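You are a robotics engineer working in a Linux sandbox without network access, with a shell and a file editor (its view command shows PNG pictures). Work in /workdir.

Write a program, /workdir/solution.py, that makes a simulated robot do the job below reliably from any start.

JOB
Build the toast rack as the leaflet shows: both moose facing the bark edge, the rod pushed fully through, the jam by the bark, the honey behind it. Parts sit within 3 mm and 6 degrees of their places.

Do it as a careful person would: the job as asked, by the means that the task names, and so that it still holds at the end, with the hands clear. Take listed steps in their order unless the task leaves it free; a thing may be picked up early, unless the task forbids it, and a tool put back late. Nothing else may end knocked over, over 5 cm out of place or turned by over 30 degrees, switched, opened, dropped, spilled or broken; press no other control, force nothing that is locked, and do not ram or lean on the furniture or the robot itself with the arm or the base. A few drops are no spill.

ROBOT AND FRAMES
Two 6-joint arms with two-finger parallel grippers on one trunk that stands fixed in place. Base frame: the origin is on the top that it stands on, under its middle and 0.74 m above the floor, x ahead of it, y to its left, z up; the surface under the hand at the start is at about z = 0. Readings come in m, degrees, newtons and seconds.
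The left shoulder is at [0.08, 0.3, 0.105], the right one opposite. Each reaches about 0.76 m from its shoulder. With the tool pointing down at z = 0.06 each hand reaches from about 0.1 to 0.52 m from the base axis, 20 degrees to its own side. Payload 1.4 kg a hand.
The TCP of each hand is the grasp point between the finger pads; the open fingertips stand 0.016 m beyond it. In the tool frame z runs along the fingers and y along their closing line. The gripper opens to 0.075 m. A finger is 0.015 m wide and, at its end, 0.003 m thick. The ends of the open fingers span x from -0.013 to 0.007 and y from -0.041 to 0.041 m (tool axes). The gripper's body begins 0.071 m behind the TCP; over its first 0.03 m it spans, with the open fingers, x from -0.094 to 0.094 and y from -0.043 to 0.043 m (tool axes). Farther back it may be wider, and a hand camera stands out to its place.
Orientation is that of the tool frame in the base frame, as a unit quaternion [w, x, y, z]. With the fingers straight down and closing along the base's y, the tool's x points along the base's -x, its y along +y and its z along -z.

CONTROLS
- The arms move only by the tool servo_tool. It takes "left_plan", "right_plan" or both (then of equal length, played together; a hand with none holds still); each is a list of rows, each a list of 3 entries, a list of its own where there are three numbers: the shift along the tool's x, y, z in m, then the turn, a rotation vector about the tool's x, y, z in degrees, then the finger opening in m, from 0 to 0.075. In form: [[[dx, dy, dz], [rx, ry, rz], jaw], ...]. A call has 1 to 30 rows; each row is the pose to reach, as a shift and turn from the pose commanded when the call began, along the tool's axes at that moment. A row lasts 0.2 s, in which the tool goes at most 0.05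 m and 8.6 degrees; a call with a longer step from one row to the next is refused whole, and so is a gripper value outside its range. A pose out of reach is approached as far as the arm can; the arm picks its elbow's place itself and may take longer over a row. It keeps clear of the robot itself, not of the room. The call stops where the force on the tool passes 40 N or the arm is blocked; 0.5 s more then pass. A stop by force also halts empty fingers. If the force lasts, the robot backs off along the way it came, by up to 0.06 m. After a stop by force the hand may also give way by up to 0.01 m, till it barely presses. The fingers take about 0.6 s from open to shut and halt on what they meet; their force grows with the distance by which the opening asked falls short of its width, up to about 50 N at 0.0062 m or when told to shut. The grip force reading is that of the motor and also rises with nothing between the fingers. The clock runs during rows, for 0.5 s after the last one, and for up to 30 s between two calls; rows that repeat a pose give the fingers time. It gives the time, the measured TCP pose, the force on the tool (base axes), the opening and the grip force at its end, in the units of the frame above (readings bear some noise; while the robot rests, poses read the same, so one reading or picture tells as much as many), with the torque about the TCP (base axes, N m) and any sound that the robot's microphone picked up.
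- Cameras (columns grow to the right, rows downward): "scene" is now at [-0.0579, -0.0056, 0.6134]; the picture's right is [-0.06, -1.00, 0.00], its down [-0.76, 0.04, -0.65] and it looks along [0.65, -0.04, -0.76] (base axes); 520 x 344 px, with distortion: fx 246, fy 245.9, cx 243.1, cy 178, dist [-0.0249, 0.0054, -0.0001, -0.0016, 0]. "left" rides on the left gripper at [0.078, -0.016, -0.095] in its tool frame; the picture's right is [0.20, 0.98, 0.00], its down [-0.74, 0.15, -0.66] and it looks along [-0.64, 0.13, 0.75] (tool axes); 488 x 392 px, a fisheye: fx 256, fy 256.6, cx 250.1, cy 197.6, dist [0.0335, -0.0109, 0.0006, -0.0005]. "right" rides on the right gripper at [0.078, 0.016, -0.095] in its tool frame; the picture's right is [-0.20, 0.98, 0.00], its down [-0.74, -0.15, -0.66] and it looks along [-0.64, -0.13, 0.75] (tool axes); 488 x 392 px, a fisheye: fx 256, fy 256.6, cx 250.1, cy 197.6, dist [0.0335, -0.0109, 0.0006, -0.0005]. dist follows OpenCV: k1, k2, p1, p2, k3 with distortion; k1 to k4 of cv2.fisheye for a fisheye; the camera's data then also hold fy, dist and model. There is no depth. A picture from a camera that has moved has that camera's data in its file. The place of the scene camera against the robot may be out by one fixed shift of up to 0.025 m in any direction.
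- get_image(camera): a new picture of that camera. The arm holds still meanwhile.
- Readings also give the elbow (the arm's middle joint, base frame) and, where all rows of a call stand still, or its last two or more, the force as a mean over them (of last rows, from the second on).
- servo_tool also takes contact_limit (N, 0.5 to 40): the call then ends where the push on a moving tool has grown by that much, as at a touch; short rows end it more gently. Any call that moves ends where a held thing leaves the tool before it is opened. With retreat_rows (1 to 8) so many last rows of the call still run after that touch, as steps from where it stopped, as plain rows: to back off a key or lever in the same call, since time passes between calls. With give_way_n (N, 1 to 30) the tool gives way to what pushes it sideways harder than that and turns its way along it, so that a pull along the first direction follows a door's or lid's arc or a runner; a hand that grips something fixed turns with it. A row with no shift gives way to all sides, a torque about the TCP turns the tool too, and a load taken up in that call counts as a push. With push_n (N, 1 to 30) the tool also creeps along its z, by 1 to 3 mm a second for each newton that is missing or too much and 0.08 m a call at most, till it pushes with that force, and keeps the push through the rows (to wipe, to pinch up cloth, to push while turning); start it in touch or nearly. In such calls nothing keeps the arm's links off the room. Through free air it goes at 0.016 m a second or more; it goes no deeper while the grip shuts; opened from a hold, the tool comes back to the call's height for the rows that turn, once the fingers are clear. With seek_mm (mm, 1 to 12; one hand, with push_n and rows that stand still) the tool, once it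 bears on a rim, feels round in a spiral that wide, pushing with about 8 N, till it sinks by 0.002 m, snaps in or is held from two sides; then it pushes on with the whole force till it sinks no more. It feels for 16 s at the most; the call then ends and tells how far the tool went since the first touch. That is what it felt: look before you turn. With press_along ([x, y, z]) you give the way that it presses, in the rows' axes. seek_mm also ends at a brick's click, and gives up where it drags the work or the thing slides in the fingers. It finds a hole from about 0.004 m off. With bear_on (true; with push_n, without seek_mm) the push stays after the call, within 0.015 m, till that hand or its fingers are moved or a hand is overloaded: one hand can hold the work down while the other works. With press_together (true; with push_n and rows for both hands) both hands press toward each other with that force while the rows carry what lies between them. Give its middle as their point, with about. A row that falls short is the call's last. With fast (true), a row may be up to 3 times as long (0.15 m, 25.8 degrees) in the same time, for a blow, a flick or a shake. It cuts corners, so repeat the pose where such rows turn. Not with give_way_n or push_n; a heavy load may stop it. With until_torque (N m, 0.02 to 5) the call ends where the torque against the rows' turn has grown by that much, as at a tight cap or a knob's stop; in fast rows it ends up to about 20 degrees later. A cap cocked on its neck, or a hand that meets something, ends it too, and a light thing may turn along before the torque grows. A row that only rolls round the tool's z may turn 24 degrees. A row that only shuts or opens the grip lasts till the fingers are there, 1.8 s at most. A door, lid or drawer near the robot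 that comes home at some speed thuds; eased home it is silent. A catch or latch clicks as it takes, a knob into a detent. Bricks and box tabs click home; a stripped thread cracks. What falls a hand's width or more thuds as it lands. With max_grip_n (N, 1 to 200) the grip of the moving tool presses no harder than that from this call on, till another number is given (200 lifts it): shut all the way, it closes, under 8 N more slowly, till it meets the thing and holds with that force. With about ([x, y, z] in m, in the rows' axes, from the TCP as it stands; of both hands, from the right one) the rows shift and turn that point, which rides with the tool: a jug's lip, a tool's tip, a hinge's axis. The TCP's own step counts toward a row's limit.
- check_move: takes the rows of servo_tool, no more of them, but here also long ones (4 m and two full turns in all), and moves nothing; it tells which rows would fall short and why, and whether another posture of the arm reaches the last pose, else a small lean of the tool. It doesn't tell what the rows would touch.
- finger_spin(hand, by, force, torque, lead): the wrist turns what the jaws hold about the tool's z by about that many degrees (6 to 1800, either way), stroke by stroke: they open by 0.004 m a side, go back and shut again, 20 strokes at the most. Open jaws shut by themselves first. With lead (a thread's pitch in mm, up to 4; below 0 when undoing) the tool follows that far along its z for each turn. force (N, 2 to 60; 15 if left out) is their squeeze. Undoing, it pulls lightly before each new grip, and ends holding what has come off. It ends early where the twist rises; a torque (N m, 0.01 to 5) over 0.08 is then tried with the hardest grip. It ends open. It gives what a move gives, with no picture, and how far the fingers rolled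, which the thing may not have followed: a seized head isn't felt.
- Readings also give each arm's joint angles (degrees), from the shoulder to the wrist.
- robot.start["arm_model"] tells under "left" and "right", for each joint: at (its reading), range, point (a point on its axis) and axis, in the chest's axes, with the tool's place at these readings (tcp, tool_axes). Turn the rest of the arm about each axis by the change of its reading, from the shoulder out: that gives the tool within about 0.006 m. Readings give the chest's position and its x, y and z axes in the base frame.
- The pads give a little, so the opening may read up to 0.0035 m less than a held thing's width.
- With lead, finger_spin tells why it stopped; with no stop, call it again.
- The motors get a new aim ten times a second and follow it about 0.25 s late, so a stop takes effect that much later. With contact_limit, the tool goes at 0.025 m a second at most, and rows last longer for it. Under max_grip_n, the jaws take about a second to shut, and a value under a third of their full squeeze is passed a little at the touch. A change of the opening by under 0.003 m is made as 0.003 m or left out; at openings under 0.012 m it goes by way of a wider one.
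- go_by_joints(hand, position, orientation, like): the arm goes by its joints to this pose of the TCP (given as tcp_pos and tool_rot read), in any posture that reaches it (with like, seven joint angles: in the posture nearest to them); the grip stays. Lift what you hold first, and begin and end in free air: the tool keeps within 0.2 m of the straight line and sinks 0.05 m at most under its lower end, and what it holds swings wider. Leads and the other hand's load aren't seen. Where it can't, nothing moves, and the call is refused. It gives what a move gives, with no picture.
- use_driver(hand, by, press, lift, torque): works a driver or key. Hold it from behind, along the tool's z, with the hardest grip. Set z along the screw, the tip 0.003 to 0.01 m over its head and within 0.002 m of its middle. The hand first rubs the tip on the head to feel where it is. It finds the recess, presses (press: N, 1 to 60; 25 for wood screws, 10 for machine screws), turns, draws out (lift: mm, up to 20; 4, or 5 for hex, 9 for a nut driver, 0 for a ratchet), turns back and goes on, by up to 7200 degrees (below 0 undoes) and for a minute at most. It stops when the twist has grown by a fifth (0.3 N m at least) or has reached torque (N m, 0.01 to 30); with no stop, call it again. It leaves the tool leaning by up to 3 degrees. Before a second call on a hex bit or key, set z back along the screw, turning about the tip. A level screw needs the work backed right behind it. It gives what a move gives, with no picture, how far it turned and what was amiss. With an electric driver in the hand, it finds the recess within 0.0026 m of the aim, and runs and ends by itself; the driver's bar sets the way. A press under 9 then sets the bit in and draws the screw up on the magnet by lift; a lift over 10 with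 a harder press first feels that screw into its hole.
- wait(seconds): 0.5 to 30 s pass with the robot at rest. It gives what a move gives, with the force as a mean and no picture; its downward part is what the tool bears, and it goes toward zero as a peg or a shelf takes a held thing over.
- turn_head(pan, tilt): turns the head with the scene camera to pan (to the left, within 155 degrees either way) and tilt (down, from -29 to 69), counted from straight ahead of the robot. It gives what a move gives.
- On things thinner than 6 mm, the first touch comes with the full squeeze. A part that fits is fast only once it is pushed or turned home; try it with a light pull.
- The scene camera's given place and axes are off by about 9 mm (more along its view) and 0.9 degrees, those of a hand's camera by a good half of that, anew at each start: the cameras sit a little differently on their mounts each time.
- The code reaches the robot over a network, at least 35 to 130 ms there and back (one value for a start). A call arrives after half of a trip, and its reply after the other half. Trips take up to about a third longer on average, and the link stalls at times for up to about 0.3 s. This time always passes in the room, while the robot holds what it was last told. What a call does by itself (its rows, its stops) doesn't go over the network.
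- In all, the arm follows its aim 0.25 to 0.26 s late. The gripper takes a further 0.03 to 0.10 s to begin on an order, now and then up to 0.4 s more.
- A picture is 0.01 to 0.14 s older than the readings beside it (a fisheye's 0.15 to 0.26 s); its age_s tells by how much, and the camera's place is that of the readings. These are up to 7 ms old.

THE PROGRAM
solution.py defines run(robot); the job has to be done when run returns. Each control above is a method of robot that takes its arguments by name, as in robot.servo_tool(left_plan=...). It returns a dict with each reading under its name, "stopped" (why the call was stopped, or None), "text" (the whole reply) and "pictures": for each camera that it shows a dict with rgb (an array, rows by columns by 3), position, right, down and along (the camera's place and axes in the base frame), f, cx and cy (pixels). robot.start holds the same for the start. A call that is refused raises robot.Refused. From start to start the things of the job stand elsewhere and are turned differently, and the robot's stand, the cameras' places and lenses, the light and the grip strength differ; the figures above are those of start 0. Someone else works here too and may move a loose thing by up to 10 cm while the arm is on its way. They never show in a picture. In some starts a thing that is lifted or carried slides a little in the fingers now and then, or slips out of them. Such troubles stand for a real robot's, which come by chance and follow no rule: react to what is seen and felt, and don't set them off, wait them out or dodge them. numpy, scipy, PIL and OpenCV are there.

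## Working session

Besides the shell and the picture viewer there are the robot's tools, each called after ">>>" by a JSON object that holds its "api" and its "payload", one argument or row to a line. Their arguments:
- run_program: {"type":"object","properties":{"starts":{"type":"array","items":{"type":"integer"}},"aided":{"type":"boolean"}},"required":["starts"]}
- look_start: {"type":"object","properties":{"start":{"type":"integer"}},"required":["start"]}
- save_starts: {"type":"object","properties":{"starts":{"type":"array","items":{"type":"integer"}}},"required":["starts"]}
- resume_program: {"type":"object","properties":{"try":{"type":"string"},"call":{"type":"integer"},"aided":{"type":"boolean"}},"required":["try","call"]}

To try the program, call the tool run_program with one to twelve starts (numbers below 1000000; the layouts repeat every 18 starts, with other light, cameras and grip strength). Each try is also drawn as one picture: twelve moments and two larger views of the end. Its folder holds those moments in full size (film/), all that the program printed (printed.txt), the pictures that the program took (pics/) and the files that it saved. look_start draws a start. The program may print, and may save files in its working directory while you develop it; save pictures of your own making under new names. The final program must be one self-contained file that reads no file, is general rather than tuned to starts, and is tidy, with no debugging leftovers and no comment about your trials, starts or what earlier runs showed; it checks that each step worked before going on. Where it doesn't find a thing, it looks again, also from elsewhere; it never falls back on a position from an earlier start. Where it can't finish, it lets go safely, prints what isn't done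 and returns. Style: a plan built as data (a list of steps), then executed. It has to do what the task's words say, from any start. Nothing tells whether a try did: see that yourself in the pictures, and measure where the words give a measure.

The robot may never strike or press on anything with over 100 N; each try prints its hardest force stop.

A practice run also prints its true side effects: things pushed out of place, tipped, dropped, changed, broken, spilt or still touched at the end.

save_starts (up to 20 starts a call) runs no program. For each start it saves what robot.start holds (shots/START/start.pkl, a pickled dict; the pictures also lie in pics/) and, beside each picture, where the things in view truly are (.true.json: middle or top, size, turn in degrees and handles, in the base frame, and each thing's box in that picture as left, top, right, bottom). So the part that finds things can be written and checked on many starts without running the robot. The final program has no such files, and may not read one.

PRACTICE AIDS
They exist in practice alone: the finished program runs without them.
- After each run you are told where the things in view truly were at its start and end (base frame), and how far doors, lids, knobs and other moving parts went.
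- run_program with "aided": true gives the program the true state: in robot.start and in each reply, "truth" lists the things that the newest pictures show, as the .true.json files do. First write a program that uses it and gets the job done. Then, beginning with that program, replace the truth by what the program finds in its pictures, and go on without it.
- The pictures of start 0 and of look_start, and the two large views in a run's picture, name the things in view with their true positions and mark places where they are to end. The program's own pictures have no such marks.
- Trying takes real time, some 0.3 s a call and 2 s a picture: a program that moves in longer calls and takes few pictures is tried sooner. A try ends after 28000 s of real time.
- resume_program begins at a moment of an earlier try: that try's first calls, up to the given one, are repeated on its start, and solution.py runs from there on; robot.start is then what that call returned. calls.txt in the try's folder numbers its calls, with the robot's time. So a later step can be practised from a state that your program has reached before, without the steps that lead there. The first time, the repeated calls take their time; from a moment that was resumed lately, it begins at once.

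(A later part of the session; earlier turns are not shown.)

```bash
cd /workdir && cat src/g_look.py src/c_see.py
```

```text
# ---------------------------------------------------------------- looking

def yaw_of(pose):
    return np.degrees(np.arctan2(pose[1, 0], pose[0, 0]))


class Looker(Motion):
    """Chooses viewpoints and takes pictures."""

    def __init__(self, robot):
        super().__init__(robot)
        self.album = deque(maxlen=20)

    def rest(self):
        """Lets the arms settle after a move."""
        if self.moved:
            self.read(self.robot.wait(seconds=0.5))
            self.moved = False

    def snap(self, hand, *names, least=0.5):
        """Takes a picture from where the hand is; gives those of the named things that fit in it."""
        self.rest()
        if not self.missing:
            self.album.clear()
        self.album.append(self.picture(hand))
        return [name for name in names if self.belief.observe(self.album[-1], name, least)]

    def landmarks(self):
        """The block and what stands in its holes or in those of a board."""
        return [name for name, thing in self.belief.things.items() if name not in self.missing
                and (name == "block" or thing.parent in ("block", *PACKING) and thing.shape is not ROD)]

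    def look(self, hand, *names):
        """Refreshes the places of the named things and of all that stands near; gives those of the named that were seen."""
        eye = self.belief.pose(hand + " camera")[:3, 3]
        near = [name for name in self.landmarks() if name not in names and norm(self.belief.pose(name)[:3, 3] - eye) < 300]
        seen = self.snap(hand, *names)
        for name in near:
            self.belief.observe(self.album[-1], name, 0.75)
        return seen

    def view(self, hand, target, distance=(170, 380), slant=(10, 55), heading=(-180, 180), unlike=()):
        """Takes the camera to where it sees a point in the free part of its picture, unlike the given pictures."""
        arm, count = self.arms[hand], 5000
        self.make_way(hand)
        mount = self.belief.things[hand + " camera"].local
        draw = lambda limits: self.rng.uniform(*limits, count)
        headings, lengths = draw(heading), draw(distance)
        sights = shift(*target) @ turn("z", headings) @ turn("y", -draw(slant)) @ turn("z", draw((-40, 40))) @ DOWN
        cameras = sights @ shift(z=-lengths) @ turn("z", 90) @ turn("x", -draw((12, 28))) @ turn("y", draw((-15, 15)))
        tools = cameras @ inv(mount)
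        joints = arm.joints(tools)
        usable = (arm.leeway(joints) > 7) & (np.minimum(tools[:, 2, 3], cameras[:, 2, 3] - 20) > self.floor + 37)
        cameras, joints, lengths = cameras[usable], joints[usable], lengths[usable]
        sight_lines = target + unit(cameras[:, None, :3, 3] - target) * np.arange(45, 160, 5)[:, None]
        costs = lengths / 100 + norm(joints - self.belief.true_joints(hand), axis=1) / 150
        costs += 2 * np.clip(1 - self.belief.distance(sight_lines).min(1) / 15, 0, 1)
        for picture in unlike:
            if picture.hand == hand:
                apart = norm(cameras[:, :3, 3] - (arm.pose(picture.joints[hand]) @ mount)[:3, 3], axis=1)
                costs += 3 * np.exp(-apart / 70) + 3 * np.exp(-norm(joints - picture.joints[hand], axis=1) / 35)
        order = np.argsort(costs)
        groups = (order[k:k + 40] for k in range(0, len(order), 40))
        roomy = (k for group in groups for k in group[self.clearance(hand, joints[group], floor=self.floor, berth=55) > 20][:2])
        for k in islice(roomy, 4):
            with suppress(NoWay):
                self.travel(hand, arm.pose(joints[k]))
                return True
        return False

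    def views(self, hand, target, count, pictures=None, **limits):
        """Goes to one new view of a place after another; what is taken at each is added to the pictures."""
        pictures = [] if pictures is None else pictures
        for _ in range(count):
            if self.view(hand, target, unlike=pictures, **limits):
                yield
                pictures.append(self.album[-1])

    def close_views(self, target, count, **limits):
        """Pictures of a place from several sides, each tied to the block and the panels that it shows."""
        hand, pictures = self.free_hand(target), []
        for _ in self.views(hand, target, count, pictures, **limits):
            self.snap(hand, *self.landmarks(), least=0.75)
        return pictures

    def free_hand(self, point):
        return min(HANDS, key=lambda hand: (bool(self.held[hand]), norm(self.arms[hand].base - point)))

    def rise(self, hand):
        """Lifts a hand straight up above all that may stand on the table."""
        pose = self.belief.pose(hand)
        swing = turn("z", -self.joints[hand][0])
        for lean in (20, 25, 30, 35, 40):
            goal = frame((swing @ turn("y", -lean) @ inv(swing) @ pose)[:3, :3], (*pose[:2, 3], 215))
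            if self.leeway(hand, self.arms[hand].joints(goal)) > 6:
                break
        self.slide(hand, goal, speed=150)

    def stand_by(self, hand):
        """Takes a hand to its own side, high above the parts."""
        side = 1 if hand == "left" else -1
        self.travel(hand, shift(*self.arms[hand].base) @ turn("z", 18 * side) @ shift(230, 0, 235) @ turn("y", -25) @ DOWN)
        self.parked[hand] = True

    def make_way(self, hand):
        """Takes the other hand out of the way unless it holds something."""
        other = other_hand(hand)
        if not self.parked[other] and not self.held[other]:
            self.stand_by(other)


# ---------------------------------------------------------------- finding

class Finder(Looker):
    """Finds the things of the job, at first and again whenever one is not where it was."""

    def __init__(self, robot):
        super().__init__(robot)
        self.calibrated, self.surveyed = set(), set()

    def pose_at(self, place):
        return self.belief.pose(place.parent) @ place.local

    def offset(self, name, place):
        """The twist from a place to a thing."""
        return to_twist(inv(self.pose_at(place)) @ self.belief.pose(name))

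    def prepare(self):
        """Learns how the cameras sit, and the errors of each arm from its views of the block."""
        for hand in HANDS:
            if hand not in self.calibrated:
                self.rise(hand)
        for hand in HANDS:
            if hand not in self.calibrated:
                self.calibrate_camera(hand)
                self.calibrated.add(hand)
        for hand in HANDS:
            if hand not in self.surveyed:
                self.find_block(hand, moved=False)
                self.surveyed.add(hand)
                self.missing.discard("block")

    def find_parts(self):
        for name in ("block", *PACKING, *PARTS):
            if name in PARTS and self.fence is None:
                self.find_leaflet()
            if name in self.missing:
                self.locate(name)

    def locate(self, name):
        """Makes sure of a thing and tells whether it was where believed; if not, finds it and what it stood on anew."""
        self.missing.add(name)
        for hand in HANDS:
            if self.held[hand] and not self.parked[hand]:
                self.stand_by(hand)
        there = name in self.belief.things and self.confirm(name)
        if not there:
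            parent = name in self.belief.things and self.belief.things[name].parent
            if not parent or self.locate(parent) or not self.confirm(name):
                if name == "block":
                    self.find_block(self.free_hand(self.belief.middle(name)), moved=True)
                elif name in PACKING:
                    self.find_board(name)
                else:
                    self.find_loose(name)
        self.missing.discard(name)
        return there

    def confirm(self, name):
        """Tells whether a thing, or for a board anything on it, shows where it is believed to be."""
        target = self.belief.middle(name)
        hand, names = self.free_hand(target), [name, *self.belief.children(name) * (name in PACKING)]
        return any(self.snap(hand, *names, least=0.65) for _ in self.views(hand, target, 3))

    def calibrate_camera(self, hand):
        """Learns how the camera sits on the hand from the fingers, seen against the wall."""
        fits = 0
        for lean, gap in ((55, OPEN), (55, 30), (40, OPEN), (65, 50), (25, OPEN)):
            self.asked[hand] = gap
            self.travel(hand, shift(*self.arms[hand].base) @ shift(300, 0, 290) @ turn("y", -lean - 15) @ DOWN)
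            fits += len(self.snap(hand, hand, least=0.7))
            if fits == 2:
                return
        raise Trouble(f"the {hand} camera does not see its fingers")

    def find_block(self, hand, moved):
        """Finds the block with one hand and fits it in several views; unless it has moved, any shift is the arm's error."""
        belief, side, pictures = self.belief, 1 if hand == "left" else -1, []
        for attempt, y in enumerate((100, 0, 200, -120, 50, 150)):
            known = "block" in belief.things
            centre = belief.pose("block")[:3, 3] if known else np.array([310, y * side, BLOCK_HEIGHT])
            if not self.view(hand, centre, distance=(260, 400), unlike=pictures):
                continue
            self.snap(hand)
            pictures.append(self.album[-1])
            anew = moved or not known or attempt > 1
            yaws = np.arange(-45, 46, 3) if attempt < 4 else np.arange(-180, 180, 3)
            if known and not anew:
                yaws = yaw_of(belief.pose("block")) + np.arange(-12, 13, 3)
            attitudes = [shift(z=BLOCK_HEIGHT + rise) @ turn("z", yaw) for yaw in yaws for rise in (-18, -9, 0, 9, 18)]
            for _, guess in sweep(belief, pictures[-1:], [(BLOCK, np.eye(4))], attitudes, centre, (130, 210) if anew else 75)[:5]:
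                trial = belief.copy()
                if anew:
                    trial.put("block", None, shift(z=BLOCK_HEIGHT - guess[2, 3]) @ guess, spread((60, 60, 0.3), (0.1, 0.1, 20)), BLOCK)
                if trial.observe(pictures[-1], "block", 0.7, guess):
                    belief.adopt(trial)
                    for _ in self.views(hand, belief.pose("block")[:3, 3], 4, pictures, distance=(200, 400), slant=(5, 55)):
                        self.snap(hand)
                    self.settle_block(pictures[-4:], (0, PITCH, -PITCH) if anew else (0,))
                    return
        raise Trouble(f"the {hand} camera did not find the block")

    def settle_block(self, pictures, steps):
        """Fits the block and what stands in it at several steps along its row of slots, which look alike, and keeps the best."""
        trials = []
        for step in steps:
            trial = self.belief.copy()
            trial.things["block"].local = trial.things["block"].local @ shift(y=step)
            trial.loosen("block", spread((0.5, 1, 0), (0, 0, 0.3)))
            names = ["block", *trial.children("block")]
            trials.append((sum(trial.observe(picture, name, 0.65) for picture in pictures for name in names), trial))
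        self.belief.adopt(max(trials, key=lambda entry: entry[0])[1])
        self.present()

    def find_board(self, name):
        """Finds a parts board by what stands on it; the moose board usually lies to the left of the block."""
        belief, side, packing = self.belief, 1 if name == "moose board" else -1, PACKING[name]
        if name in belief.things:
            packing = {part: (PARTS[part], belief.things[part].local) for part in belief.children(name)}
        parts = list(packing.values()) or [(BOARD, np.eye(4))]
        for offset in (280, 330, 220, -280):
            centre = belief.pose("block")[:3, 3] + (30, offset * side, 10)
            hand, pictures = self.free_hand(centre), []
            for _ in self.views(hand, centre, 3, pictures, distance=(250, 360), slant=(35, 62), heading=(-45, 45)):
                self.snap(hand, "block", least=0.65)
            attitudes = [turn("z", yaw) for yaw in np.arange(-30, 31, 2.5)]
            for _, guess in sweep(belief, pictures, parts, attitudes, centre - (40, 0, 0), (110, 120))[:2]:
                trial = belief.copy()
                trial.put(name, None, guess, spread((5, 5, 0.3), (0.1, 0.1, 2.5)), BOARD)
                for part, (shape, local) in packing.items():
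                    trial.put(part, name, local, spread(2, 1) if shape is ROD else spread((0.4, 0.4, 0.3), (0.7, 0.2, 0.6)), shape)
                seen = {part for picture in pictures for part in packing or [name] if trial.observe(picture, part)}
                if len(seen) >= max(len(packing) - 1, 1):
                    belief.adopt(trial)
                    self.present()
                    self.missing |= packing.keys() - seen
                    return
        raise Trouble(f"the {name} was not found")

    def find_leaflet(self):
        """Finds the leaflet in the pictures at hand; if it is not in them, the hands stay short of the boards' far edge."""
        belief, pictures = self.belief, list(self.album)[-12::2]
        self.fence = belief.pose("moose board")[0, 3] + 150, belief.pose("block")[1, 3]
        attitudes = [turn("z", yaw) for yaw in np.arange(-10, 11, 2.5)]
        for _, guess in sweep(belief, pictures, [(LEAFLET, np.eye(4))], attitudes, belief.pose("block")[:3, 3] + (190, -25, 0), 90)[:2]:
            trial = belief.copy()
            trial.put("leaflet", None, guess, spread((6, 6, 0.5), (0.1, 0.3, 2.5)), LEAFLET)
            if sum(trial.observe(picture, "leaflet", 0.4) > 0 for picture in pictures) > 1:
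                belief.put("leaflet", None, trial.pose("leaflet"), spread(2, 0.5), LEAFLET)
                self.fence = belief.pose("leaflet")[:2, 3] + (60, 0)
                break
        self.present()

    def find_loose(self, name):
        """Looks for a part by its shape where it was, then by its colour: in the pictures at hand, there, and all around the block."""
        if name in self.belief.things:
            self.lose(name)
            if self.fit_loose(name, self.last_seen[name]):
                return
        middle, tried = self.belief.pose("block")[1, 3], []
        near = [self.last_seen[name] * (1, 1, 0)] * 3 if name in self.last_seen else [None]
        for place in near + [(x, middle + y, 0) for y in (280, 100, 420, -100, -280) for x in (230, 430)]:
            pictures = self.album if place is None else self.close_views(place, 2, distance=(250, 420))
            spots = [spot for spot in coloured_spots(self.belief, pictures, PARTS[name]) if -430 < spot[1] - middle < 560]
            spots.sort(key=lambda spot: (sum(norm(spot - other) < 30 for other in tried), place is not None and norm(spot - place) > 150))
            for spot in spots[:3]:
                tried.append(spot)
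                if self.fit_loose(name, spot):
                    return
        raise Trouble(f"the {name} was not found")

    def fit_loose(self, name, near):
        """Looks closely at a place and fits a part near it, whichever way it lies."""
        pictures = self.close_views(near, 3, distance=(200, 380))
        found = self.fit_best(name, pictures, (jar_guesses if name in JARS else flat_guesses)(self.belief, pictures, name, near))
        if found and name in JARS and lid_contrast(self.belief, pictures, name) < -0.1:
            self.belief.things[name].local = self.belief.things[name].local @ turn("x", 180)
        self.present()
        return found

    def fit_best(self, name, pictures, guesses):
        """Takes the guess that fits the pictures best, if one fits two of them well."""
        best = 0, None
        for place, sigma, bonus, about in guesses:
            trial = self.belief.copy()
            trial.put(name, *place, sigma, PARTS[name], about)
            shares = sorted(trial.observe(picture, name, 0.4) for picture in pictures)
            if len(shares) > 1 and shares[-2] > 0.52 and shares[-1] > 0.6:
                best = max(best, (np.mean(shares[-3:]) + bonus, trial), key=lambda entry: entry[0])
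        if best[1]:
            self.belief.adopt(best[1])
        self.present()
        return bool(best[1])

# ---------------------------------------------------------------- pictures

def camera_pose(data):
    axes = Rotation.from_matrix(np.array([data["right"], data["down"], data["along"]]).T)
    return frame(axes.as_matrix(), np.array(data["position"]) * 1000)


def sample(image, pixels):
    """Bilinear values of an image at any array of pixels."""
    flat = pixels.reshape(-1, 2).astype(np.float32)
    grid = np.concatenate([flat, np.zeros((-len(flat) % 512, 2), np.float32)]).reshape(-1, 512, 2)
    values = cv2.remap(image, grid, None, cv2.INTER_LINEAR, borderMode=cv2.BORDER_REPLICATE)
    return values.reshape((-1,) + image.shape[2:])[:len(flat)].reshape(pixels.shape[:-1] + image.shape[2:])


class Picture:
    """One picture of a hand's fisheye camera, with the joint angles and openings of both hands at its time."""

    def __init__(self, data, hand, joints, gaps):
        self.hand, self.joints, self.gaps = hand, dict(joints), dict(gaps)
        self.focal, self.centre = np.array([data["f"], data["fy"]]), np.array([data["cx"], data["cy"]])
        self.bending = np.r_[data["dist"][::-1], 1]
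        self.rgb = cv2.GaussianBlur(data["rgb"].astype(np.float32), (0, 0), 0.6)
        self.logs = np.log(self.rgb + 6)
        rows, columns = np.indices(self.rgb.shape[:2])
        self.lens = (np.hypot(columns - self.centre[0], rows - self.centre[1]) < self.focal[0] * 1.03).astype(np.uint8)
        self.lens[:4] = self.lens[-4:] = self.lens[:, :4] = self.lens[:, -4:] = 0
        self.clear = self.lens

    def project(self, points):
        radius = np.hypot(points[..., 0], points[..., 1]) + 1e-9
        angle = np.arctan2(radius, points[..., 2])
        scale = angle * np.polyval(self.bending, np.minimum(angle, 1.4) ** 2) / radius
        return points[..., :2] * scale[..., None] * self.focal + self.centre

    def rays(self, pixels):
        plane = (pixels - self.centre) / self.focal
        radius = norm(plane, axis=-1, keepdims=True)
        angle = radius
        for _ in range(4):
            angle = radius / np.polyval(self.bending, angle ** 2)
        return np.concatenate([unit(plane) * np.sin(angle), np.cos(angle)], -1)

    def mask_hands(self, tools):
        """Marks what the hands hide; tools holds their poses in the camera's frame."""
        hidden = np.zeros_like(self.lens)
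        for hand, tool in tools.items():
            for corners in hand_parts(self.gaps[hand])[:-2 if hand == self.hand else None]:
                points = apply(tool, corners)
                if points[:, 2].max() > 5:
                    flat = (points[:, :2] / np.maximum(points[:, 2:], 5)).astype(np.float32)
                    rim = along(points[cv2.convexHull(flat, returnPoints=False)[:, 0]], 3.0)[0]
                    cv2.fillPoly(hidden, [np.round(self.project(rim)).astype(np.int32)], 1)
        self.clear = self.lens * (1 - cv2.dilate(hidden, np.ones((7, 7), np.uint8)))

    @staticmethod
    def within(mask, pixels):
        u, v = np.moveaxis(np.round(pixels).astype(int), -1, 0)
        return mask[np.clip(v, 0, mask.shape[0] - 1), np.clip(u, 0, mask.shape[1] - 1)] > 0

    def tone(self, tones, pixels, blur=0.0):
        """How strong tones are at the pixels; the last axis but one runs with tones."""
        logs = cv2.GaussianBlur(self.logs, (0, 0), blur) if blur else self.logs
        return np.einsum("...nc,nc->...n", sample(logs, pixels), TONES[tones])

    def trace(self, outline, pose):
        """Pixels of an outline and its outward normals there; pose is the thing's in the camera's frame."""
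        pixels, ahead, beside = (self.project(apply(pose, outline.points + step))
                                 for step in (0, outline.directions * 0.1, outline.outward * 0.1))
        normals = unit(ahead - pixels)[:, ::-1] * (-1, 1)
        return pixels, normals * np.sign(((beside - pixels) * normals).sum(1))[:, None]

    def outline(self, shape, pose):
        """The evenly spaced part of a shape's outline that neither the hand nor the shape itself hides."""
        eye = inv(pose)[:3, 3]
        outline = shape.outline(eye)
        pixels, normals = self.trace(outline, pose)
        keep = self.within(self.lens if isinstance(shape, Fingers) else self.clear, pixels)
        if keep.any() and not shape.convex:
            cover = np.zeros(np.multiply(self.lens.shape, 2), np.uint8)
            corners = np.round(self.project(apply(pose, shape.corners)) * 16).astype(np.int32)
            for number in np.flatnonzero(shape.front(eye)):
                cv2.fillPoly(cover, [corners[shape.faces[number]]], 1, shift=3)
            for depth, covered in ((-1.2, True), (1.2, False), (2.5, False)):
                keep &= self.within(cover, (pixels + normals * depth) * 2) == covered
        cells = np.c_[np.round(pixels / 3), np.round(normals)][keep]
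        return subset(outline, np.flatnonzero(keep)[np.unique(cells, axis=0, return_index=True)[1]])

    def edges(self, pixels, normals, tones, reach):
        """For each pixel: how far out along its normal the edge lies, less the bleed of its bright side, and whether there is one."""
        steps = np.arange(-reach - 3.5, reach + 3.6, 0.5)
        lines = pixels + normals * steps[:, None, None] + normals[:, ::-1] * (-1, 1) * np.array([-1, 0, 1])[:, None, None, None]
        colour, tone = sample(self.rgb, lines).mean(0)[3:-3], self.tone(tones, lines).mean(0)
        slope = norm(colour[5:-1] - colour[1:-5], axis=-1)
        before, here, after = slope[:-2], slope[1:-1], slope[2:]
        drop, steps = np.maximum(tone[4:-10] - tone[10:-4], (tone[:-14] - tone[14:]) / 2), steps[7:-7]
        merit = (here >= before) * (here > after) * (drop > 0.25) * np.sqrt(here) * np.minimum(drop, 1)
        best = np.argmax(merit * np.exp(-(steps[:, None] / reach) ** 2), 0), np.arange(len(pixels))
        refined = 0.25 * (before - after)[best] / np.minimum((before - 2 * here + after)[best], -1e-6)
        inner, outer = ((side[best].mean(-1) + 1) ** 2.2 for side in (colour[1:-7], colour[7:-1]))
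        bleed = 0.45 * (outer - inner) / (outer + inner)
        return steps[best[0]] + np.clip(refined, -0.25, 0.25) + bleed, merit[best] > 0

    def sensitivity(self, outline, pose, normals):
        """Pixels that each outline point moves along its normal for a twist of the thing."""
        steps = spread(0.01, 0.005)
        moved = self.project(apply(pose @ from_twist(np.diag(steps)), outline.points))
        return (((moved - self.project(apply(pose, outline.points))) * normals).sum(-1) / steps[:, None]).T


Fit = namedtuple("Fit", "twist information count share")


def fit_outline(picture, shape, pose, cov, visible, guess=None):
    """Fits a shape whose pose in the camera's frame is known within cov, a covariance of its twist."""
    rng = np.random.default_rng(0)
    twist, scatter, prior = np.zeros(6), cov * 2, inv(cov)
    if guess is not None:
        twist, scatter = to_twist(inv(pose) @ guess), inv(prior / 2 + np.diag(spread(4, 3) ** -2))
    for _ in range(7):
        now = pose @ from_twist(twist)
        outline = visible(picture.outline(shape, now), twist)
        if len(outline.points) < 12:
            return Fit(twist, None, 0, 0.0)
        pixels, normals = picture.trace(outline, now)
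        slopes = picture.sensitivity(outline, now, normals)
        doubt = np.sqrt(np.einsum("ni,ij,nj->n", slopes, scatter, slopes).mean())
        if doubt < 1.2:
            break
        few = rng.permutation(len(pixels))[:120]
        trials = twist + rng.normal(size=(900, 6)) @ np.linalg.cholesky(scatter).T
        moved = picture.project(apply(pose @ from_twist(trials), outline.points[few]))
        width = np.clip(doubt * 0.35, 1.5, 5)
        inner, outer = picture.tone(outline.tones[few], np.array([moved - normals[few] * width, moved + normals[few] * width]), width * 0.4)
        scores = np.clip(inner - outer, -0.5, 1).mean(1) - 0.004 * np.einsum("ni,ij,nj->n", trials, prior, trials)
        best = np.argsort(-scores)[:25]
        twist = trials[best[:6]].mean(0)
        scatter = np.cov(trials[best].T) + scatter * 0.05
    for reach in (3.5, 2.5, 2.0, 2.0):
        now = pose @ from_twist(twist)
        pixels, normals = picture.trace(outline, now)
        slopes = picture.sensitivity(outline, now, normals)
        offsets, found = picture.edges(pixels, normals, outline.tones, reach)
        step = np.zeros(6)
        for _ in range(4):
            misses = offsets - slopes @ step
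            weights = found / (1 + (misses / (reach * 0.25)) ** 2) / (0.35 ** 2 * (1 + found.sum() / 25))
            information = slopes.T @ (slopes * weights[:, None])
            step = np.linalg.solve(information + prior, slopes.T @ (weights * offsets) - prior @ twist)
        twist = twist + step
    good = found & (np.abs(misses) < 0.9)
    return Fit(twist, information, int(good.sum()), good.mean())
```

```bash
cd /workdir && cat src/h_hold.py src/i_grips.py
```

```text
# ---------------------------------------------------------------- taking and leaving

UP = np.array([0.0, 0.0, 1.0])
LIFT, SEATED = 22.0, 7.0

# The tries at a slot or well: whether a tab leads with one corner, and how far across its slot it is moved.
TRIES = [(False, 0), (False, 0), (True, 0), (True, 0), (True, 0.9), (True, -0.9), (False, 0), (True, 1.8), (True, -1.8)]

# How a tab that has one corner in its slot is brought upright: the corner's depth, its way past the slot's end, and the tilt.
UPRIGHTING = [(4.5, 3, 10), (8.5, 3, 10), (10, 2.5, 5), (12, 1.5, 0), (TAB_DEPTH + 2, 0, 0)]

# A hand's pose in a thing's frame, the thing's width, the opening of the coming fingers, and the place that the grip leads to.
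Grip = namedtuple("Grip", "hand pose width gap place", defaults=(None,))


def leaving_gap(width):
    return width + 7


def between_pads(gap):
    """Points that the shutting fingers pass."""
    return np.array([(x, y, z) for x, z in ((2, 13), (-6, 9), (4, 0), (-16, 0), (-8, -15), (-30, -15)) for y in np.arange(-gap / 2, gap / 2 + 1, 4)])


class Handler(Finder):
    """Takes things up, passes them from hand to hand, sets them into their places and lets them go."""

    def __init__(self, robot):
        super().__init__(robot)
        self.grip, self.misgrips = None, deque(maxlen=6)

    def holder(self, name):
        return next((hand for hand in HANDS if self.held[hand] == name), None)

    def margins(self, hand, name, pose, grips, gap, sink=0.0):
        """How well each grip suits a thing at a pose, from 1 for roomy to 0 for not at all; the fingers may sink onto what is below."""
        arm, tools = self.arms[hand], pose @ grips @ shift(z=-sink)
        joints, balls = arm.joints(tools), hand_balls(hand, gap)
        margins = (np.minimum(self.leeway(hand, joints), self.leeway(hand, arm.joints(shift(z=LIFT) @ tools))) - 2.5) / 10
        usable = np.flatnonzero(margins > 0)
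        for some in (usable[k:k + 300] for k in range(0, len(usable), 300)):
            own = PARTS[name].distance(apply(grips[some], balls[:, :3])) - balls[:, 3]
            room = np.minimum(self.clearance(hand, joints[some], gap, but=[name], stances=[]), own[:, balls[:, 3] > 0].min(1))
            free = (own.min(1) > 1) & (self.belief.distance(apply(tools[some], between_pads(gap)), [name]).min(1) > 0)
            margins[some] = np.minimum(margins[some], np.where(free, (room - 1.5) / 6, 0))
        for tool in self.misgrips:
            margins *= 1 - 0.97 * np.exp(-norm(to_twist(inv(tool) @ tools) / spread(15, 25), axis=1) ** 4)
        return np.clip(margins, 0, 1) * (1 - np.abs(tools[:, 2, 1]) / 4 - (1 + tools[:, 2, 2]) / 10)

    def room_at(self, hand, pose):
        """Tells whether a hand has room to bring what it holds to a pose, and to let it go."""
        name = self.held[hand]
        return self.margins(hand, name, pose, inv(self.belief.things[name].local)[None], leaving_gap(self.grip.width))[0] > 0

    def way_out(self, hand, tool, gap=None, room=18.0):
        """The pose, up or back from a tight spot and if need be leaning, at which the hand has room to travel."""
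        arm, lengths, best = self.arms[hand], np.arange(0, 130, 5.0), (-np.inf, tool)
        for way, lean in product((UP, unit(UP - tool[:3, 2]), -tool[:3, 2], unit(-tool[:3, 2] * (1, 1, 0.3))), (0, -0.2, 0.2)):
            tools = frame(origin=way * lengths[:, None]) @ tool @ turn("y", lean * lengths)
            joints = arm.joints(tools)
            count = np.cumprod(self.leeway(hand, joints) > 0.5).sum()
            if count:
                rooms = self.clearance(hand, joints[:count], gap)
                least = np.minimum.accumulate(np.minimum(rooms, 7))
                merits = np.minimum(rooms, room) + least - lengths[:count] / 60 + way[2] - 15 * abs(lean)
                merits[least < min(rooms[0], 4) - 2.5] = -np.inf
                best = max(best, (merits.max(), tools[merits.argmax()]), key=lambda entry: entry[0])
        return best[1]

    def withdraw(self, hand):
        self.slide(hand, self.way_out(hand, self.belief.pose(hand)), speed=50)

    def expect(self, name):
        """Looks for a thing from elsewhere after it did not show, and gives the step up if it has moved."""
        if not self.locate(name):
            raise Trouble(f"the {name} was not where it had been")

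    def off_grip(self, name, grip):
        """The twist from a grip on a thing to where its hand is."""
        return to_twist(inv(self.belief.pose(name) @ grip.pose) @ self.belief.pose(grip.hand))

    def reach(self, name, grip, insist):
        """Brings the open fingers around a thing by eye; if it insists on seeing the thing and does not, it backs off."""
        belief, hand, gap = self.belief, grip.hand, grip.gap
        self.make_way(hand)
        self.travel(hand, self.way_out(hand, belief.pose(name) @ grip.pose, gap), gap)
        seen = self.look(hand, name)
        note("before", seen)
        for _ in range(3):
            if insist and not seen:
                self.withdraw(hand)
                return False
            self.slide(hand, belief.pose(name) @ grip.pose, speed=25, contact_limit=15)
            seen = self.look(hand, name)
            note("at", seen, self.off_grip(name, grip) * (1, 1, 1, 57.3, 57.3, 57.3))
            if (seen or not insist) and within(self.off_grip(name, grip), (3, 1.5, 3), 1.5):
                break
        return True

    def grasp(self, name, grip):
        """Shuts the fingers on a thing, which then rides on the hand; a grip that fails is avoided at the next try."""
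        belief, hand = self.belief, grip.hand
        self.misgrips.append(belief.pose(name) @ grip.pose)
        if not self.reach(name, grip, insist=not self.holder(name)):
            self.expect(name)
            self.reach(name, grip, insist=False)
        if norm(self.off_grip(name, grip)[:3]) < 9:
            self.set_gap(hand, 0.0)
        note("shut", self.gap[hand])
        if not grip.width - 5 < self.gap[hand] < grip.width + 3:
            self.set_gap(hand, grip.gap)
            self.missing |= {name} - set(self.held.values())
            raise Trouble(f"the fingers missed the {name}")
        self.misgrips.clear()
        tool = grip.pose @ from_twist(self.off_grip(name, grip) * (1, 0, 1, 0, 1, 0))
        belief.put(name, hand, inv(tool), spread((0.7, 0.25, 0.7), (0.3, 0.7, 0.3)), about=tool)
        self.held[hand], self.grip = name, grip

    def take(self, name, grip):
        """Grips a thing and lifts it out of its place."""
        axis, loose = self.belief.pose(name)[:3, 2], not self.belief.things[name].parent
        self.grasp(name, grip)
        self.slide(grip.hand, frame(origin=(axis if axis[2] > 0.9 else UP) * LIFT) @ self.belief.pose(grip.hand), speed=25)
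        if loose:
            self.withdraw(grip.hand)

    def hand_over(self, name, meeting, grip):
        """Holds a thing out at the given pose of the tool, for the other hand to take."""
        giver = self.holder(name)
        self.make_way(giver)
        self.travel(giver, meeting)
        self.doubt_hold(giver, 3)
        self.look(giver, name)
        self.grasp(name, grip)
        self.release(giver)
        self.stand_by(giver)
        self.check_hold(grip.hand)

    def release(self, hand):
        """Opens the fingers a little and draws the hand away."""
        self.held[hand] = None
        self.set_gap(hand, leaving_gap(self.gap[hand] + 0.8))
        self.withdraw(hand)

    def doubt_hold(self, hand, scale):
        """Allows that what a hand holds has slid or swung between the fingers."""
        name = self.held[hand]
        self.belief.loosen(name, scale * spread((1.0, 0.1, 1.0), (0.1, 1.5, 0.1)), inv(self.belief.things[name].local))

    def carrying(self, hand, pose):
        """The tool's pose when what it holds is at a pose."""
        return pose @ inv(self.belief.things[self.held[hand]].local)

    def come_over(self, hand, place):
        """Carries what is held to above a place, and looks at both; tells whether it saw what is held."""
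        name = self.held[hand]
        for insist in (True, False):
            self.make_way(hand)
            self.travel(hand, self.way_out(hand, self.carrying(hand, self.pose_at(place) @ shift(z=LIFT))))
            self.doubt_hold(hand, 2.5 if name in JARS else 1)
            seen = self.look(hand, place.parent, name)
            note("way in", seen)
            if place.parent in seen or not insist:
                return name in seen
            self.expect(place.parent)

    def insert(self, hand, place):
        """Lowers what is held into a slot or well, lets it go there, and makes sure that it stands."""
        belief, name = self.belief, self.held[hand]
        unsure = not self.come_over(hand, place)
        for attempt, (tilted, aside) in enumerate(TRIES):
            if unsure:
                self.check_hold(hand)
                self.come_over(hand, place)
            self.lower(hand, place, aside, corner=self.free_corner(hand, place, attempt) if tilted and name not in JARS else 0)
            if name in JARS and SEATED < self.offset(name, place)[2] < WELL_DEPTH + 3:
                self.seek(hand, -UP, 5)
            height = self.offset(name, place)[2]
            note("height", height)
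            if height < SEATED:
                break
            self.slide(hand, shift(z=TAB_DEPTH + 10 - min(height, TAB_DEPTH)) @ belief.pose(hand), speed=25)
            unsure = attempt % 2 == 0 or height < TAB_DEPTH - 1
        else:
            self.grip = self.grip._replace(place=None)
            self.missing.add(place.parent)
            raise Trouble(f"the {name} did not go in")
        belief.put(name, place.parent, place.local, spread((0.5, 0.5, 2), (1.5, 1, 0.7)))
        self.release(hand)
        seen = self.look(hand, name)
        note("placed", name, seen, self.offset(name, place) * (1, 1, 1, 57.3, 57.3, 57.3))
        if attempt or not seen or not self.stands(name, place):
            belief.put(name, place.parent, place.local, spread((0.5, 0.5, 2), (1.5, 1, 0.7)))
            self.locate(name)
        if not self.stands(name, place):
            raise Trouble(f"the {name} does not stand right")

    def stands(self, name, place):
        """Tells whether a thing is believed to be at a place, at any turn that looks the same."""
        if name not in self.belief.things or self.holder(name):
            return False
        offsets = to_twist(inv(self.pose_at(place) @ KINDS[PARTS[name]].turns) @ self.belief.pose(name))
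        return within(offsets, 3, (5, 5, 5.5)).any()

    def hold_up(self, hand):
        """Raises what a hand holds above all that stands near."""
        self.withdraw(hand)
        pose = self.belief.pose(hand)
        steps = self.rng.uniform((-70, -70, 190 - pose[2, 3], -40), (70, 70, 250 - pose[2, 3], 40), (300, 4))
        steps = steps[np.argsort(norm(steps * (1, 1, 0, 2), axis=1))]
        self.travel_to_first(hand, shift(*steps[:, :3].T) @ pose @ turn("y", steps[:, 3]))

    def travel_to_first(self, hand, tools):
        """Goes to the first of many poses that has room."""
        joints = self.arms[hand].joints(tools)
        roomy = (k for k in np.flatnonzero(self.leeway(hand, joints) > 7) if self.clearance(hand, joints[[k]])[0] > 20)
        for k in islice(roomy, 5):
            with suppress(NoWay):
                return self.travel(hand, tools[k])

    def check_hold(self, hand):
        """Holds a thing up for the other camera to see how it sits in the fingers, and gives the grip up if it no longer serves."""
        belief, name, other, pictures = self.belief, self.held[hand], other_hand(hand), []
        self.hold_up(hand)
        self.look(hand)
        across = belief.pose(hand)[:3, 1]
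        x, y, _ = across * np.sign(across @ (belief.middle(name) - self.arms[other].base))
        heading = np.degrees(np.arctan2(y, x))
        for count in (2, 3):
            for _ in self.views(other, belief.middle(name), count, pictures, distance=(170, 320), slant=(45, 90), heading=(heading - 50, heading + 50)):
                self.look(other)
            found = self.fit_best(name, pictures, held_guesses(belief, pictures, name))
            note("second opinion", found, to_twist(self.grip.pose @ belief.things[name].local) * (1, 1, 1, 57.3, 57.3, 57.3))
            if found:
                break
        self.make_way(hand)
        if self.grip.place and not within(self.off_grip(name, self.grip), 4, 4) and not self.room_at(hand, self.pose_at(self.grip.place)):
            self.grip = self.grip._replace(place=None)
            raise Trouble(f"the {name} has slid in the fingers")

    def put_down(self, hand, place=None):
        """Lowers what a hand holds onto the table, at a place or else turned any way on a free patch, and opens the fingers."""
        belief, name = self.belief, self.held[hand]
        lowest = lambda: apply(belief.pose(name), PARTS[name].corners)[:, 2].min()
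        if place:
            self.make_way(hand)
            self.travel(hand, self.carrying(hand, shift(z=LIFT) @ self.pose_at(place)))
        else:
            x, y, yaw = self.rng.uniform((120, -280, -180), (420, 400, 180), (2000, 3)).T
            patches = shift(x, y + belief.pose("block")[1, 3], LIFT + 3 - lowest()) @ turn("z", yaw)
            self.travel_to_first(hand, patches @ shift(*-belief.middle(name)[:2]) @ belief.pose(hand))
        self.slide(hand, shift(z=-lowest() - 2) @ belief.pose(hand), speed=25, contact_limit=8)
        belief.put(name, None, belief.pose(name), spread(3, 3))
        self.missing.add(name)
        self.release(hand)

    def free_corner(self, hand, place, attempt):
        """Which corner of a tab to lead with: each in turn, as far as there is room to tilt, and else none."""
        room = lambda corner: self.room_at(hand, self.pose_at(place) @ shift(z=10) @ turn("y", 10 * corner))
        return next((corner for corner in ((1, -1) if attempt % 2 else (-1, 1)) if room(corner)), 0)

    def lower(self, hand, place, aside, corner):
        """Lines a foot up over its hole and lowers it until it bears: straight, or one corner first and then upright."""
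        belief, name = self.belief, self.held[hand]
        foot = shift(corner * TAB_WIDTH / 2, 0, PARTS[name].corners[:, 2].min())
        tolerance = spread((1.0, 1.0, 2.5), (2.5, 2.5, 20)) if name in JARS else spread((1.5 if corner else 0.6, 0.5, 2.5), (1.2, 1.0, 0.7))

        def aim(depth, outward=-4.5, tilt=10.0):
            return self.pose_at(place) @ shift(corner * outward, aside, TAB_DEPTH - depth) @ foot @ turn("y", corner * tilt)

        tool = lambda *where: self.carrying(hand, aim(*where) @ inv(foot))
        miss = lambda depth: to_twist(inv(aim(depth)) @ belief.pose(name) @ foot)
        for _ in range(4):
            self.slide(hand, tool(-4), speed=40, contact_limit=20)
            self.look(hand, place.parent)
            note("hover", corner, aside, miss(-4) * (1, 1, 1, 57.3, 57.3, 57.3))
            if norm(miss(-4) / tolerance, np.inf) < 1:
                break
        if norm(miss(-4) / tolerance, np.inf) > 5:
            return
        self.slide(hand, tool(1), tool(4.5 if corner else TAB_DEPTH + 2), speed=12, contact_limit=8)
        note("down", -miss(0)[2], self.reply[hand + "_ft_force"])
        if corner and miss(0)[2] < -2:
            self.slide(hand, *(tool(*where) for where in UPRIGHTING), speed=15, contact_limit=14)
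            note("upright", self.offset(name, place) * (1, 1, 1, 57.3, 57.3, 57.3), self.reply[hand + "_ft_force"])
        if 2.5 < self.offset(name, place)[2] < TAB_DEPTH - 3:
            self.slide(hand, tool(TAB_DEPTH + 2, 0, 0), speed=12, contact_limit=8)
            note("onward", self.offset(name, place) * (1, 1, 1, 57.3, 57.3, 57.3), self.reply[hand + "_ft_force"])


# ---------------------------------------------------------------- choosing grips

# Tool poses in a thing's frame, how well each is liked, the thing's width between the fingers, their opening as they come,
# and how far they may sink onto what is below.
Grips = namedtuple("Grips", "poses likes width gap sink", defaults=(0.0,))

# The turns that leave a thing as it looks, the grips that set it into its place, and others that can pick it up.
Kind = namedtuple("Kind", "turns usual spare")


def edge_grips(x, z, across, width, liking):
    """Grips across two edges of a panel that lies or leans, with the fingertips just past its far face."""
    face, side, lean = combinations((90, -90), (0, 180), range(-45, 61, 10))
    tips = turn("y", lean) @ shift(1, 0, -14)
    tips = shift(z=THICKNESS / 2 + 1.5 - apply(tips, FINGER)[..., 2].max(1)) @ tips
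    poses = shift(x, 0, z) @ turn("x", face) @ turn("z", across * np.sign(face) + side) @ tips
    return Grips(poses, liking * (1 - np.abs(lean - 15) / 80) * (1 - z / 150), width, min(width + 16, OPEN - 2), 5.5)


def opposed_edges(shape):
    """Lines across a panel at whose ends the pads bear squarely: middle, direction, length, and how safe the hold is."""
    rim, lines = along(shape.polygon, 1.0)[0], []
    for angle in range(0, 180, 10):
        axes = turn("z", angle)[:2, :2]
        u, v = (rim @ axes).T
        for offset in np.arange(v.min() + 5, v.max() - 5, 2.0):
            core, pad = u[np.abs(v - offset) < 2.5], u[np.abs(v - offset) < 9]
            slant = max(pad.max() - core.max(), core.min() - pad.min())
            middle = axes @ ((pad.max() + pad.min()) / 2, offset)
            if slant < 2.5 and np.ptp(pad) < 62:
                inward = np.clip(-shape.section.distance(*middle) / 4, 0.05, 1)
                lines.append((*middle, angle - 90, np.ptp(pad), inward * (1 - slant / 4 - abs(np.sin(np.radians(2 * angle))) / 4)))
    kept = []
    for line in sorted(lines, key=lambda line: -line[4]):
        if all(norm(np.subtract(line, other)[:3] / (9, 9, 15)) > 1 for other in kept):
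            kept.append(line)
    return kept


def panel_kind(shape):
    top = shape.corners[:, 2].max()
    if shape is MOOSE:
        turns, sides, spots = [0], (0, 180), [(0, 49), (-18, 56), (-22, 67)]
    else:
        turns, sides, spots = [0, 180], (0,), [(0, z) for z in np.arange(46, top - 7, 6)]
    x, z, side, tilt = combinations(spots, sides, range(-20, 75, 5))
    poses = shift(x, 0, z) @ turn("z", side) @ turn("y", -tilt) @ DOWN
    usual = Grips(poses, 1 - np.abs(tilt - 25) / 250 - (z + np.abs(x)) / 400, THICKNESS, 32.0)
    x, z, side, tilt = combinations(range(-33, 34, 11), (-6, 7, 16, *range(49 if shape is MOOSE else 29, 100, 10)), sides, range(0, 360, 20))
    poses = shift(x, 0, z) @ turn("z", side) @ turn("y", -tilt) @ DOWN @ shift(z=-8)
    inside, behind = shape.section.distance(*apply(poses, [(0, 0, 8), (0, 0, -16)]).T[::2])
    keep = (inside < -4.5) & (behind > 0)
    faces = Grips(poses[keep], 1 - z[keep] / 150, THICKNESS, 32.0)
    edges = [edge_grips(*line) for line in opposed_edges(shape)]
    return Kind(turn("z", turns), usual, [faces, faces._replace(likes=faces.likes / 2, gap=18.0), *edges])


def rod_grips(spots, leans, *sizes):
    z, depth, side, lean = combinations(spots, (0, 180), leans)
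    poses = shift(z=z) @ turn("y", 90 - lean) @ turn("z", side) @ shift(z=depth - 16)
    return Grips(poses, 1 - np.abs(lean - 15) / 200 - np.abs(depth - 10) / 15 - np.abs(z - 70) / 200 * (z > 0), *sizes)


def jar_grips(heights, tilts, gap, liking=1.0):
    height, tilt = combinations(heights, tilts)
    likes = 1 - np.abs((tilt + 90) % 180 - 90) / 200 - np.abs(height) / 100
    return Grips(shift(z=height) @ turn("y", tilt) @ DOWN, likes * liking, 42.6, gap)


AROUND = turn("z", np.arange(0, 360, 10.0))
KINDS = {shape: panel_kind(shape) for shape in (MOOSE, SMALL_FIR, MEDIUM_FIR, TALL_FIR)}
KINDS[ROD] = Kind(AROUND, rod_grips([(-11, 10), (-11, 5)], range(0, 45, 5), 18.0, 44.0),
                  [rod_grips([(z, 4) for z in (45, 75, 105, 135)], range(-30, 31, 15), 7.6, gap, 4.0) for gap in (30.0, 20.0, 15.0)])
END_GRIPS = Grips(turn("x", 90) @ turn("z", [0, 180]) @ shift(z=-6), np.full(2, 0.2), JAR_HEIGHT, 66.0)
KINDS |= {jar: Kind(AROUND, jar_grips((20, 12, 4), range(-60, 61, 15), 68.6),
                    [jar_grips((-18, -10), range(105, 256, 15), 68.6), jar_grips((-14, 0, 14), range(0, 360, 15), 54.0, 0.3), END_GRIPS])
          for jar in JARS.values()}


def best_of(merits):
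    return np.unravel_index(merits.argmax(), merits.shape)


class Planner(Handler):
    """Finds grips that take a thing to its goal: at once, by way of a free seat, or from hand to hand."""

    def rate(self, name, poses, grips, gap):
        """The margins at all of a thing's poses, for each hand, each turn of the thing that looks the same, and each grip."""
        turns = KINDS[PARTS[name]].turns
        around = (turns[:, None] @ grips.poses).reshape(-1, 4, 4)
        margins = [np.min([self.margins(hand, name, pose, around, gap, grips.sink) for pose in poses], 0) for hand in HANDS]
        return np.reshape(margins, (len(HANDS), len(turns), -1))

    def free_seats(self, name):
        """Where a thing can wait for another grip: a panel in an empty seat, a jar on the table between the arms."""
        shape, but = PARTS[name], [*self.held.values(), name]
        if name in JARS:
            seats = [Place(None, shift(x, y, JAR_HEIGHT / 2)) for x in (150, 200) for y in (-40, 20, 80)]
            return [seat for seat in seats if self.belief.distance(apply(shift(z=9) @ seat.local, shape.cloud), but).min() > 8]
        seats = [Place(board, seat @ turn("z", flip)) for board in PACKING for seat in SEATS for flip in (0, 180)[:1 + (shape is MOOSE)]]
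        return [seat for seat in seats if self.belief.distance(apply(self.pose_at(seat), shape.cloud), [*PACKING, *self.held.values()]).min() > 5]

    def prospects(self, name, goals, taking):
        """The places to go to first, and for each of them, each hand, turn and usual grip, how well that leads to the goals."""
        usual = KINDS[PARTS[name]].usual
        places, worth = goals[:1], [self.rate(name, [*map(self.pose_at, goals)], usual, leaving_gap(usual.width))]
        if (taking * worth[0].max(1)).max() < 0.3 and name != "rod":
            places += self.free_seats(name)
            seats = [self.rate(name, [self.pose_at(seat)], usual, usual.gap) for seat in places[1:]]
            for _ in range(2):
                onward = np.max(worth, (0, 2))
                worth[1:] = [0.3 * margins * (margins.max(1) * onward).max() for margins in seats]
        return places, np.array(worth) * usual.likes

    def usual_grip(self, name, choice, places, worth):
        """The usual grip of a choice of hand, turn and number, with the best place for it."""
        (hand, first, number), (turns, usual, _) = choice, KINDS[PARTS[name]]
        which, last = best_of(worth[:, hand, :, number])
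        place = Place(places[which].parent, places[which].local @ turns[last] @ inv(turns[first]))
        return Grip(HANDS[hand], turns[first] @ usual.poses[number], usual.width, usual.gap, place)

    def choose_grip(self, name, goals):
        """The best grip to pick a thing up with, and its merit; one without a place is only good for passing the thing on."""
        (turns, usual, spare), here = KINDS[PARTS[name]], [self.belief.pose(name)]
        taking = self.rate(name, here, usual, usual.gap)
        places, worth = self.prospects(name, goals, taking.max(1))
        merits = taking * worth.max((0, 2))[:, None]
        best = merits.max(), self.usual_grip(name, best_of(merits), places, worth)
        if best[0] < 0.02:
            onward = 0.01 + 0.02 * worth.max((0, 2, 3))[::-1, None, None]
            for grips in (usual, *spare):
                merits = self.rate(name, here, grips, grips.gap) * grips.likes * onward
                hand, first, number = best_of(merits)
                grip = Grip(HANDS[hand], turns[first] @ grips.poses[number], grips.width, grips.gap)
                best = max(best, (merits.max(), grip), key=lambda entry: entry[0])
        return best

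    def choose_handover(self, name, goals):
        """A pose for the hand that holds a thing and a grip for the other, a usual one if there is room for it; or None."""
        turns, usual, spare = KINDS[PARTS[name]]
        taker = 1 - HANDS.index(self.holder(name))
        places, worth = self.prospects(name, goals, np.eye(2)[taker, :, None])
        for grips, merits in ((usual, worth[:, taker].max((0, 1))), (spare[0], spare[0].likes), (usual, usual.likes)):
            around = (turns[:, None] @ grips.poses).reshape(-1, 4, 4)
            found = self.meeting(name, around, np.tile(merits, len(turns)), grips.width, grips.gap)
            if found:
                grip = Grip(HANDS[taker], around[found[1]], grips.width, grips.gap)
                if merits is not grips.likes:
                    grip = self.usual_grip(name, (taker, *divmod(found[1], len(merits))), places, worth)
                return found[0], grip
        return None

    def meeting(self, name, grips, merits, width, gap):
        """A pose for the hand that holds a thing at which the other reaches one of the grips, and that grip's number."""
        giver, local = self.holder(name), self.belief.things[name].local
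        taker = other_hand(giver)
        mine, theirs = hand_balls(giver, leaving_gap(self.gap[giver]))[::2], hand_balls(taker, gap)[::2]
        own = (PARTS[name].distance(apply(grips, theirs[:, :3])) - theirs[:, 3]).min(1)
        theirs = np.r_[theirs, hand_balls(taker, width)[1::2]]
        apart = np.array([gap_between(mine, np.c_[apply(local @ grip, theirs[:, :3]), theirs[:, 3]]) for grip in grips])
        merits = merits * np.clip((apart - 15) / 15, 0, 1) * (own > 2)
        if merits.max() <= 0:
            return None
        poses = frame(Rotation.random(30000, self.rng).as_matrix(), self.rng.uniform((220, -200, 150), (420, 200, 330), (30000, 3)))
        poses = poses[self.leeway(giver, self.arms[giver].joints(poses @ inv(local))) > 8].repeat(20, 0)
        numbers = self.rng.choice(len(grips), len(poses), p=merits ** 2 / (merits ** 2).sum())
        tools = {giver: poses @ inv(local), taker: poses @ grips[numbers]}
        ends = {hand: [self.arms[hand].joints(tools[hand] @ shift(z=-back)) for back in (0, 50)] for hand in HANDS}
        leeway = np.min([self.leeway(hand, joints) for hand in HANDS for joints in ends[hand]], 0)
        scores = np.minimum(leeway, 20) / 20 * merits[numbers] / merits.max() - poses[:, 2, 3] / 1000
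        for k in [k for k in np.argsort(-scores)[:300] if leeway[k] > 6]:
            giving, taking = (np.array([joints[k] for joints in ends[hand]]) for hand in (giver, taker))
            if self.clearance(giver, giving).min() > 20 and self.clearance(taker, taking, gap, [name], giving[:1]).min() > 5:
                return tools[giver][k], numbers[k]
        return None

    def fetch(self, name, goals, grip=None):
        """Gets a thing into a hand with a grip that suits its goals, and gives that grip."""
        for hand in HANDS:
            if self.held[hand] not in (None, name):
                self.put_down(hand)
                self.find_parts()
        for _ in range(8):
            hand = self.holder(name)
            if not hand:
                merit, grip = (1, grip) if grip else self.choose_grip(name, goals)
                note("take", name, merit, grip.hand, grip.pose[:3, 3], grip.pose[:3, 2], grip.width, grip.place and grip.place.parent)
                if merit <= 0:
                    raise Trouble(f"no grip picks the {name} up")
                self.take(name, grip)
            elif not self.grip.place:
                handover = self.choose_handover(name, goals)
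                note("pass", handover and (handover[0][:3, 3], handover[1].pose[:3, 3], handover[1].pose[:3, 2], handover[1].place and handover[1].place.parent))
                if handover:
                    self.hand_over(name, *handover)
                else:
                    self.put_down(hand)
            elif self.grip.place.parent in PACKING:
                self.insert(hand, self.grip.place)
            elif not self.grip.place.parent:
                self.put_down(hand, self.grip.place)
            else:
                return self.grip
            self.find_parts()
            grip = None
        raise Trouble(f"the {name} did not come into a fitting grip")
```

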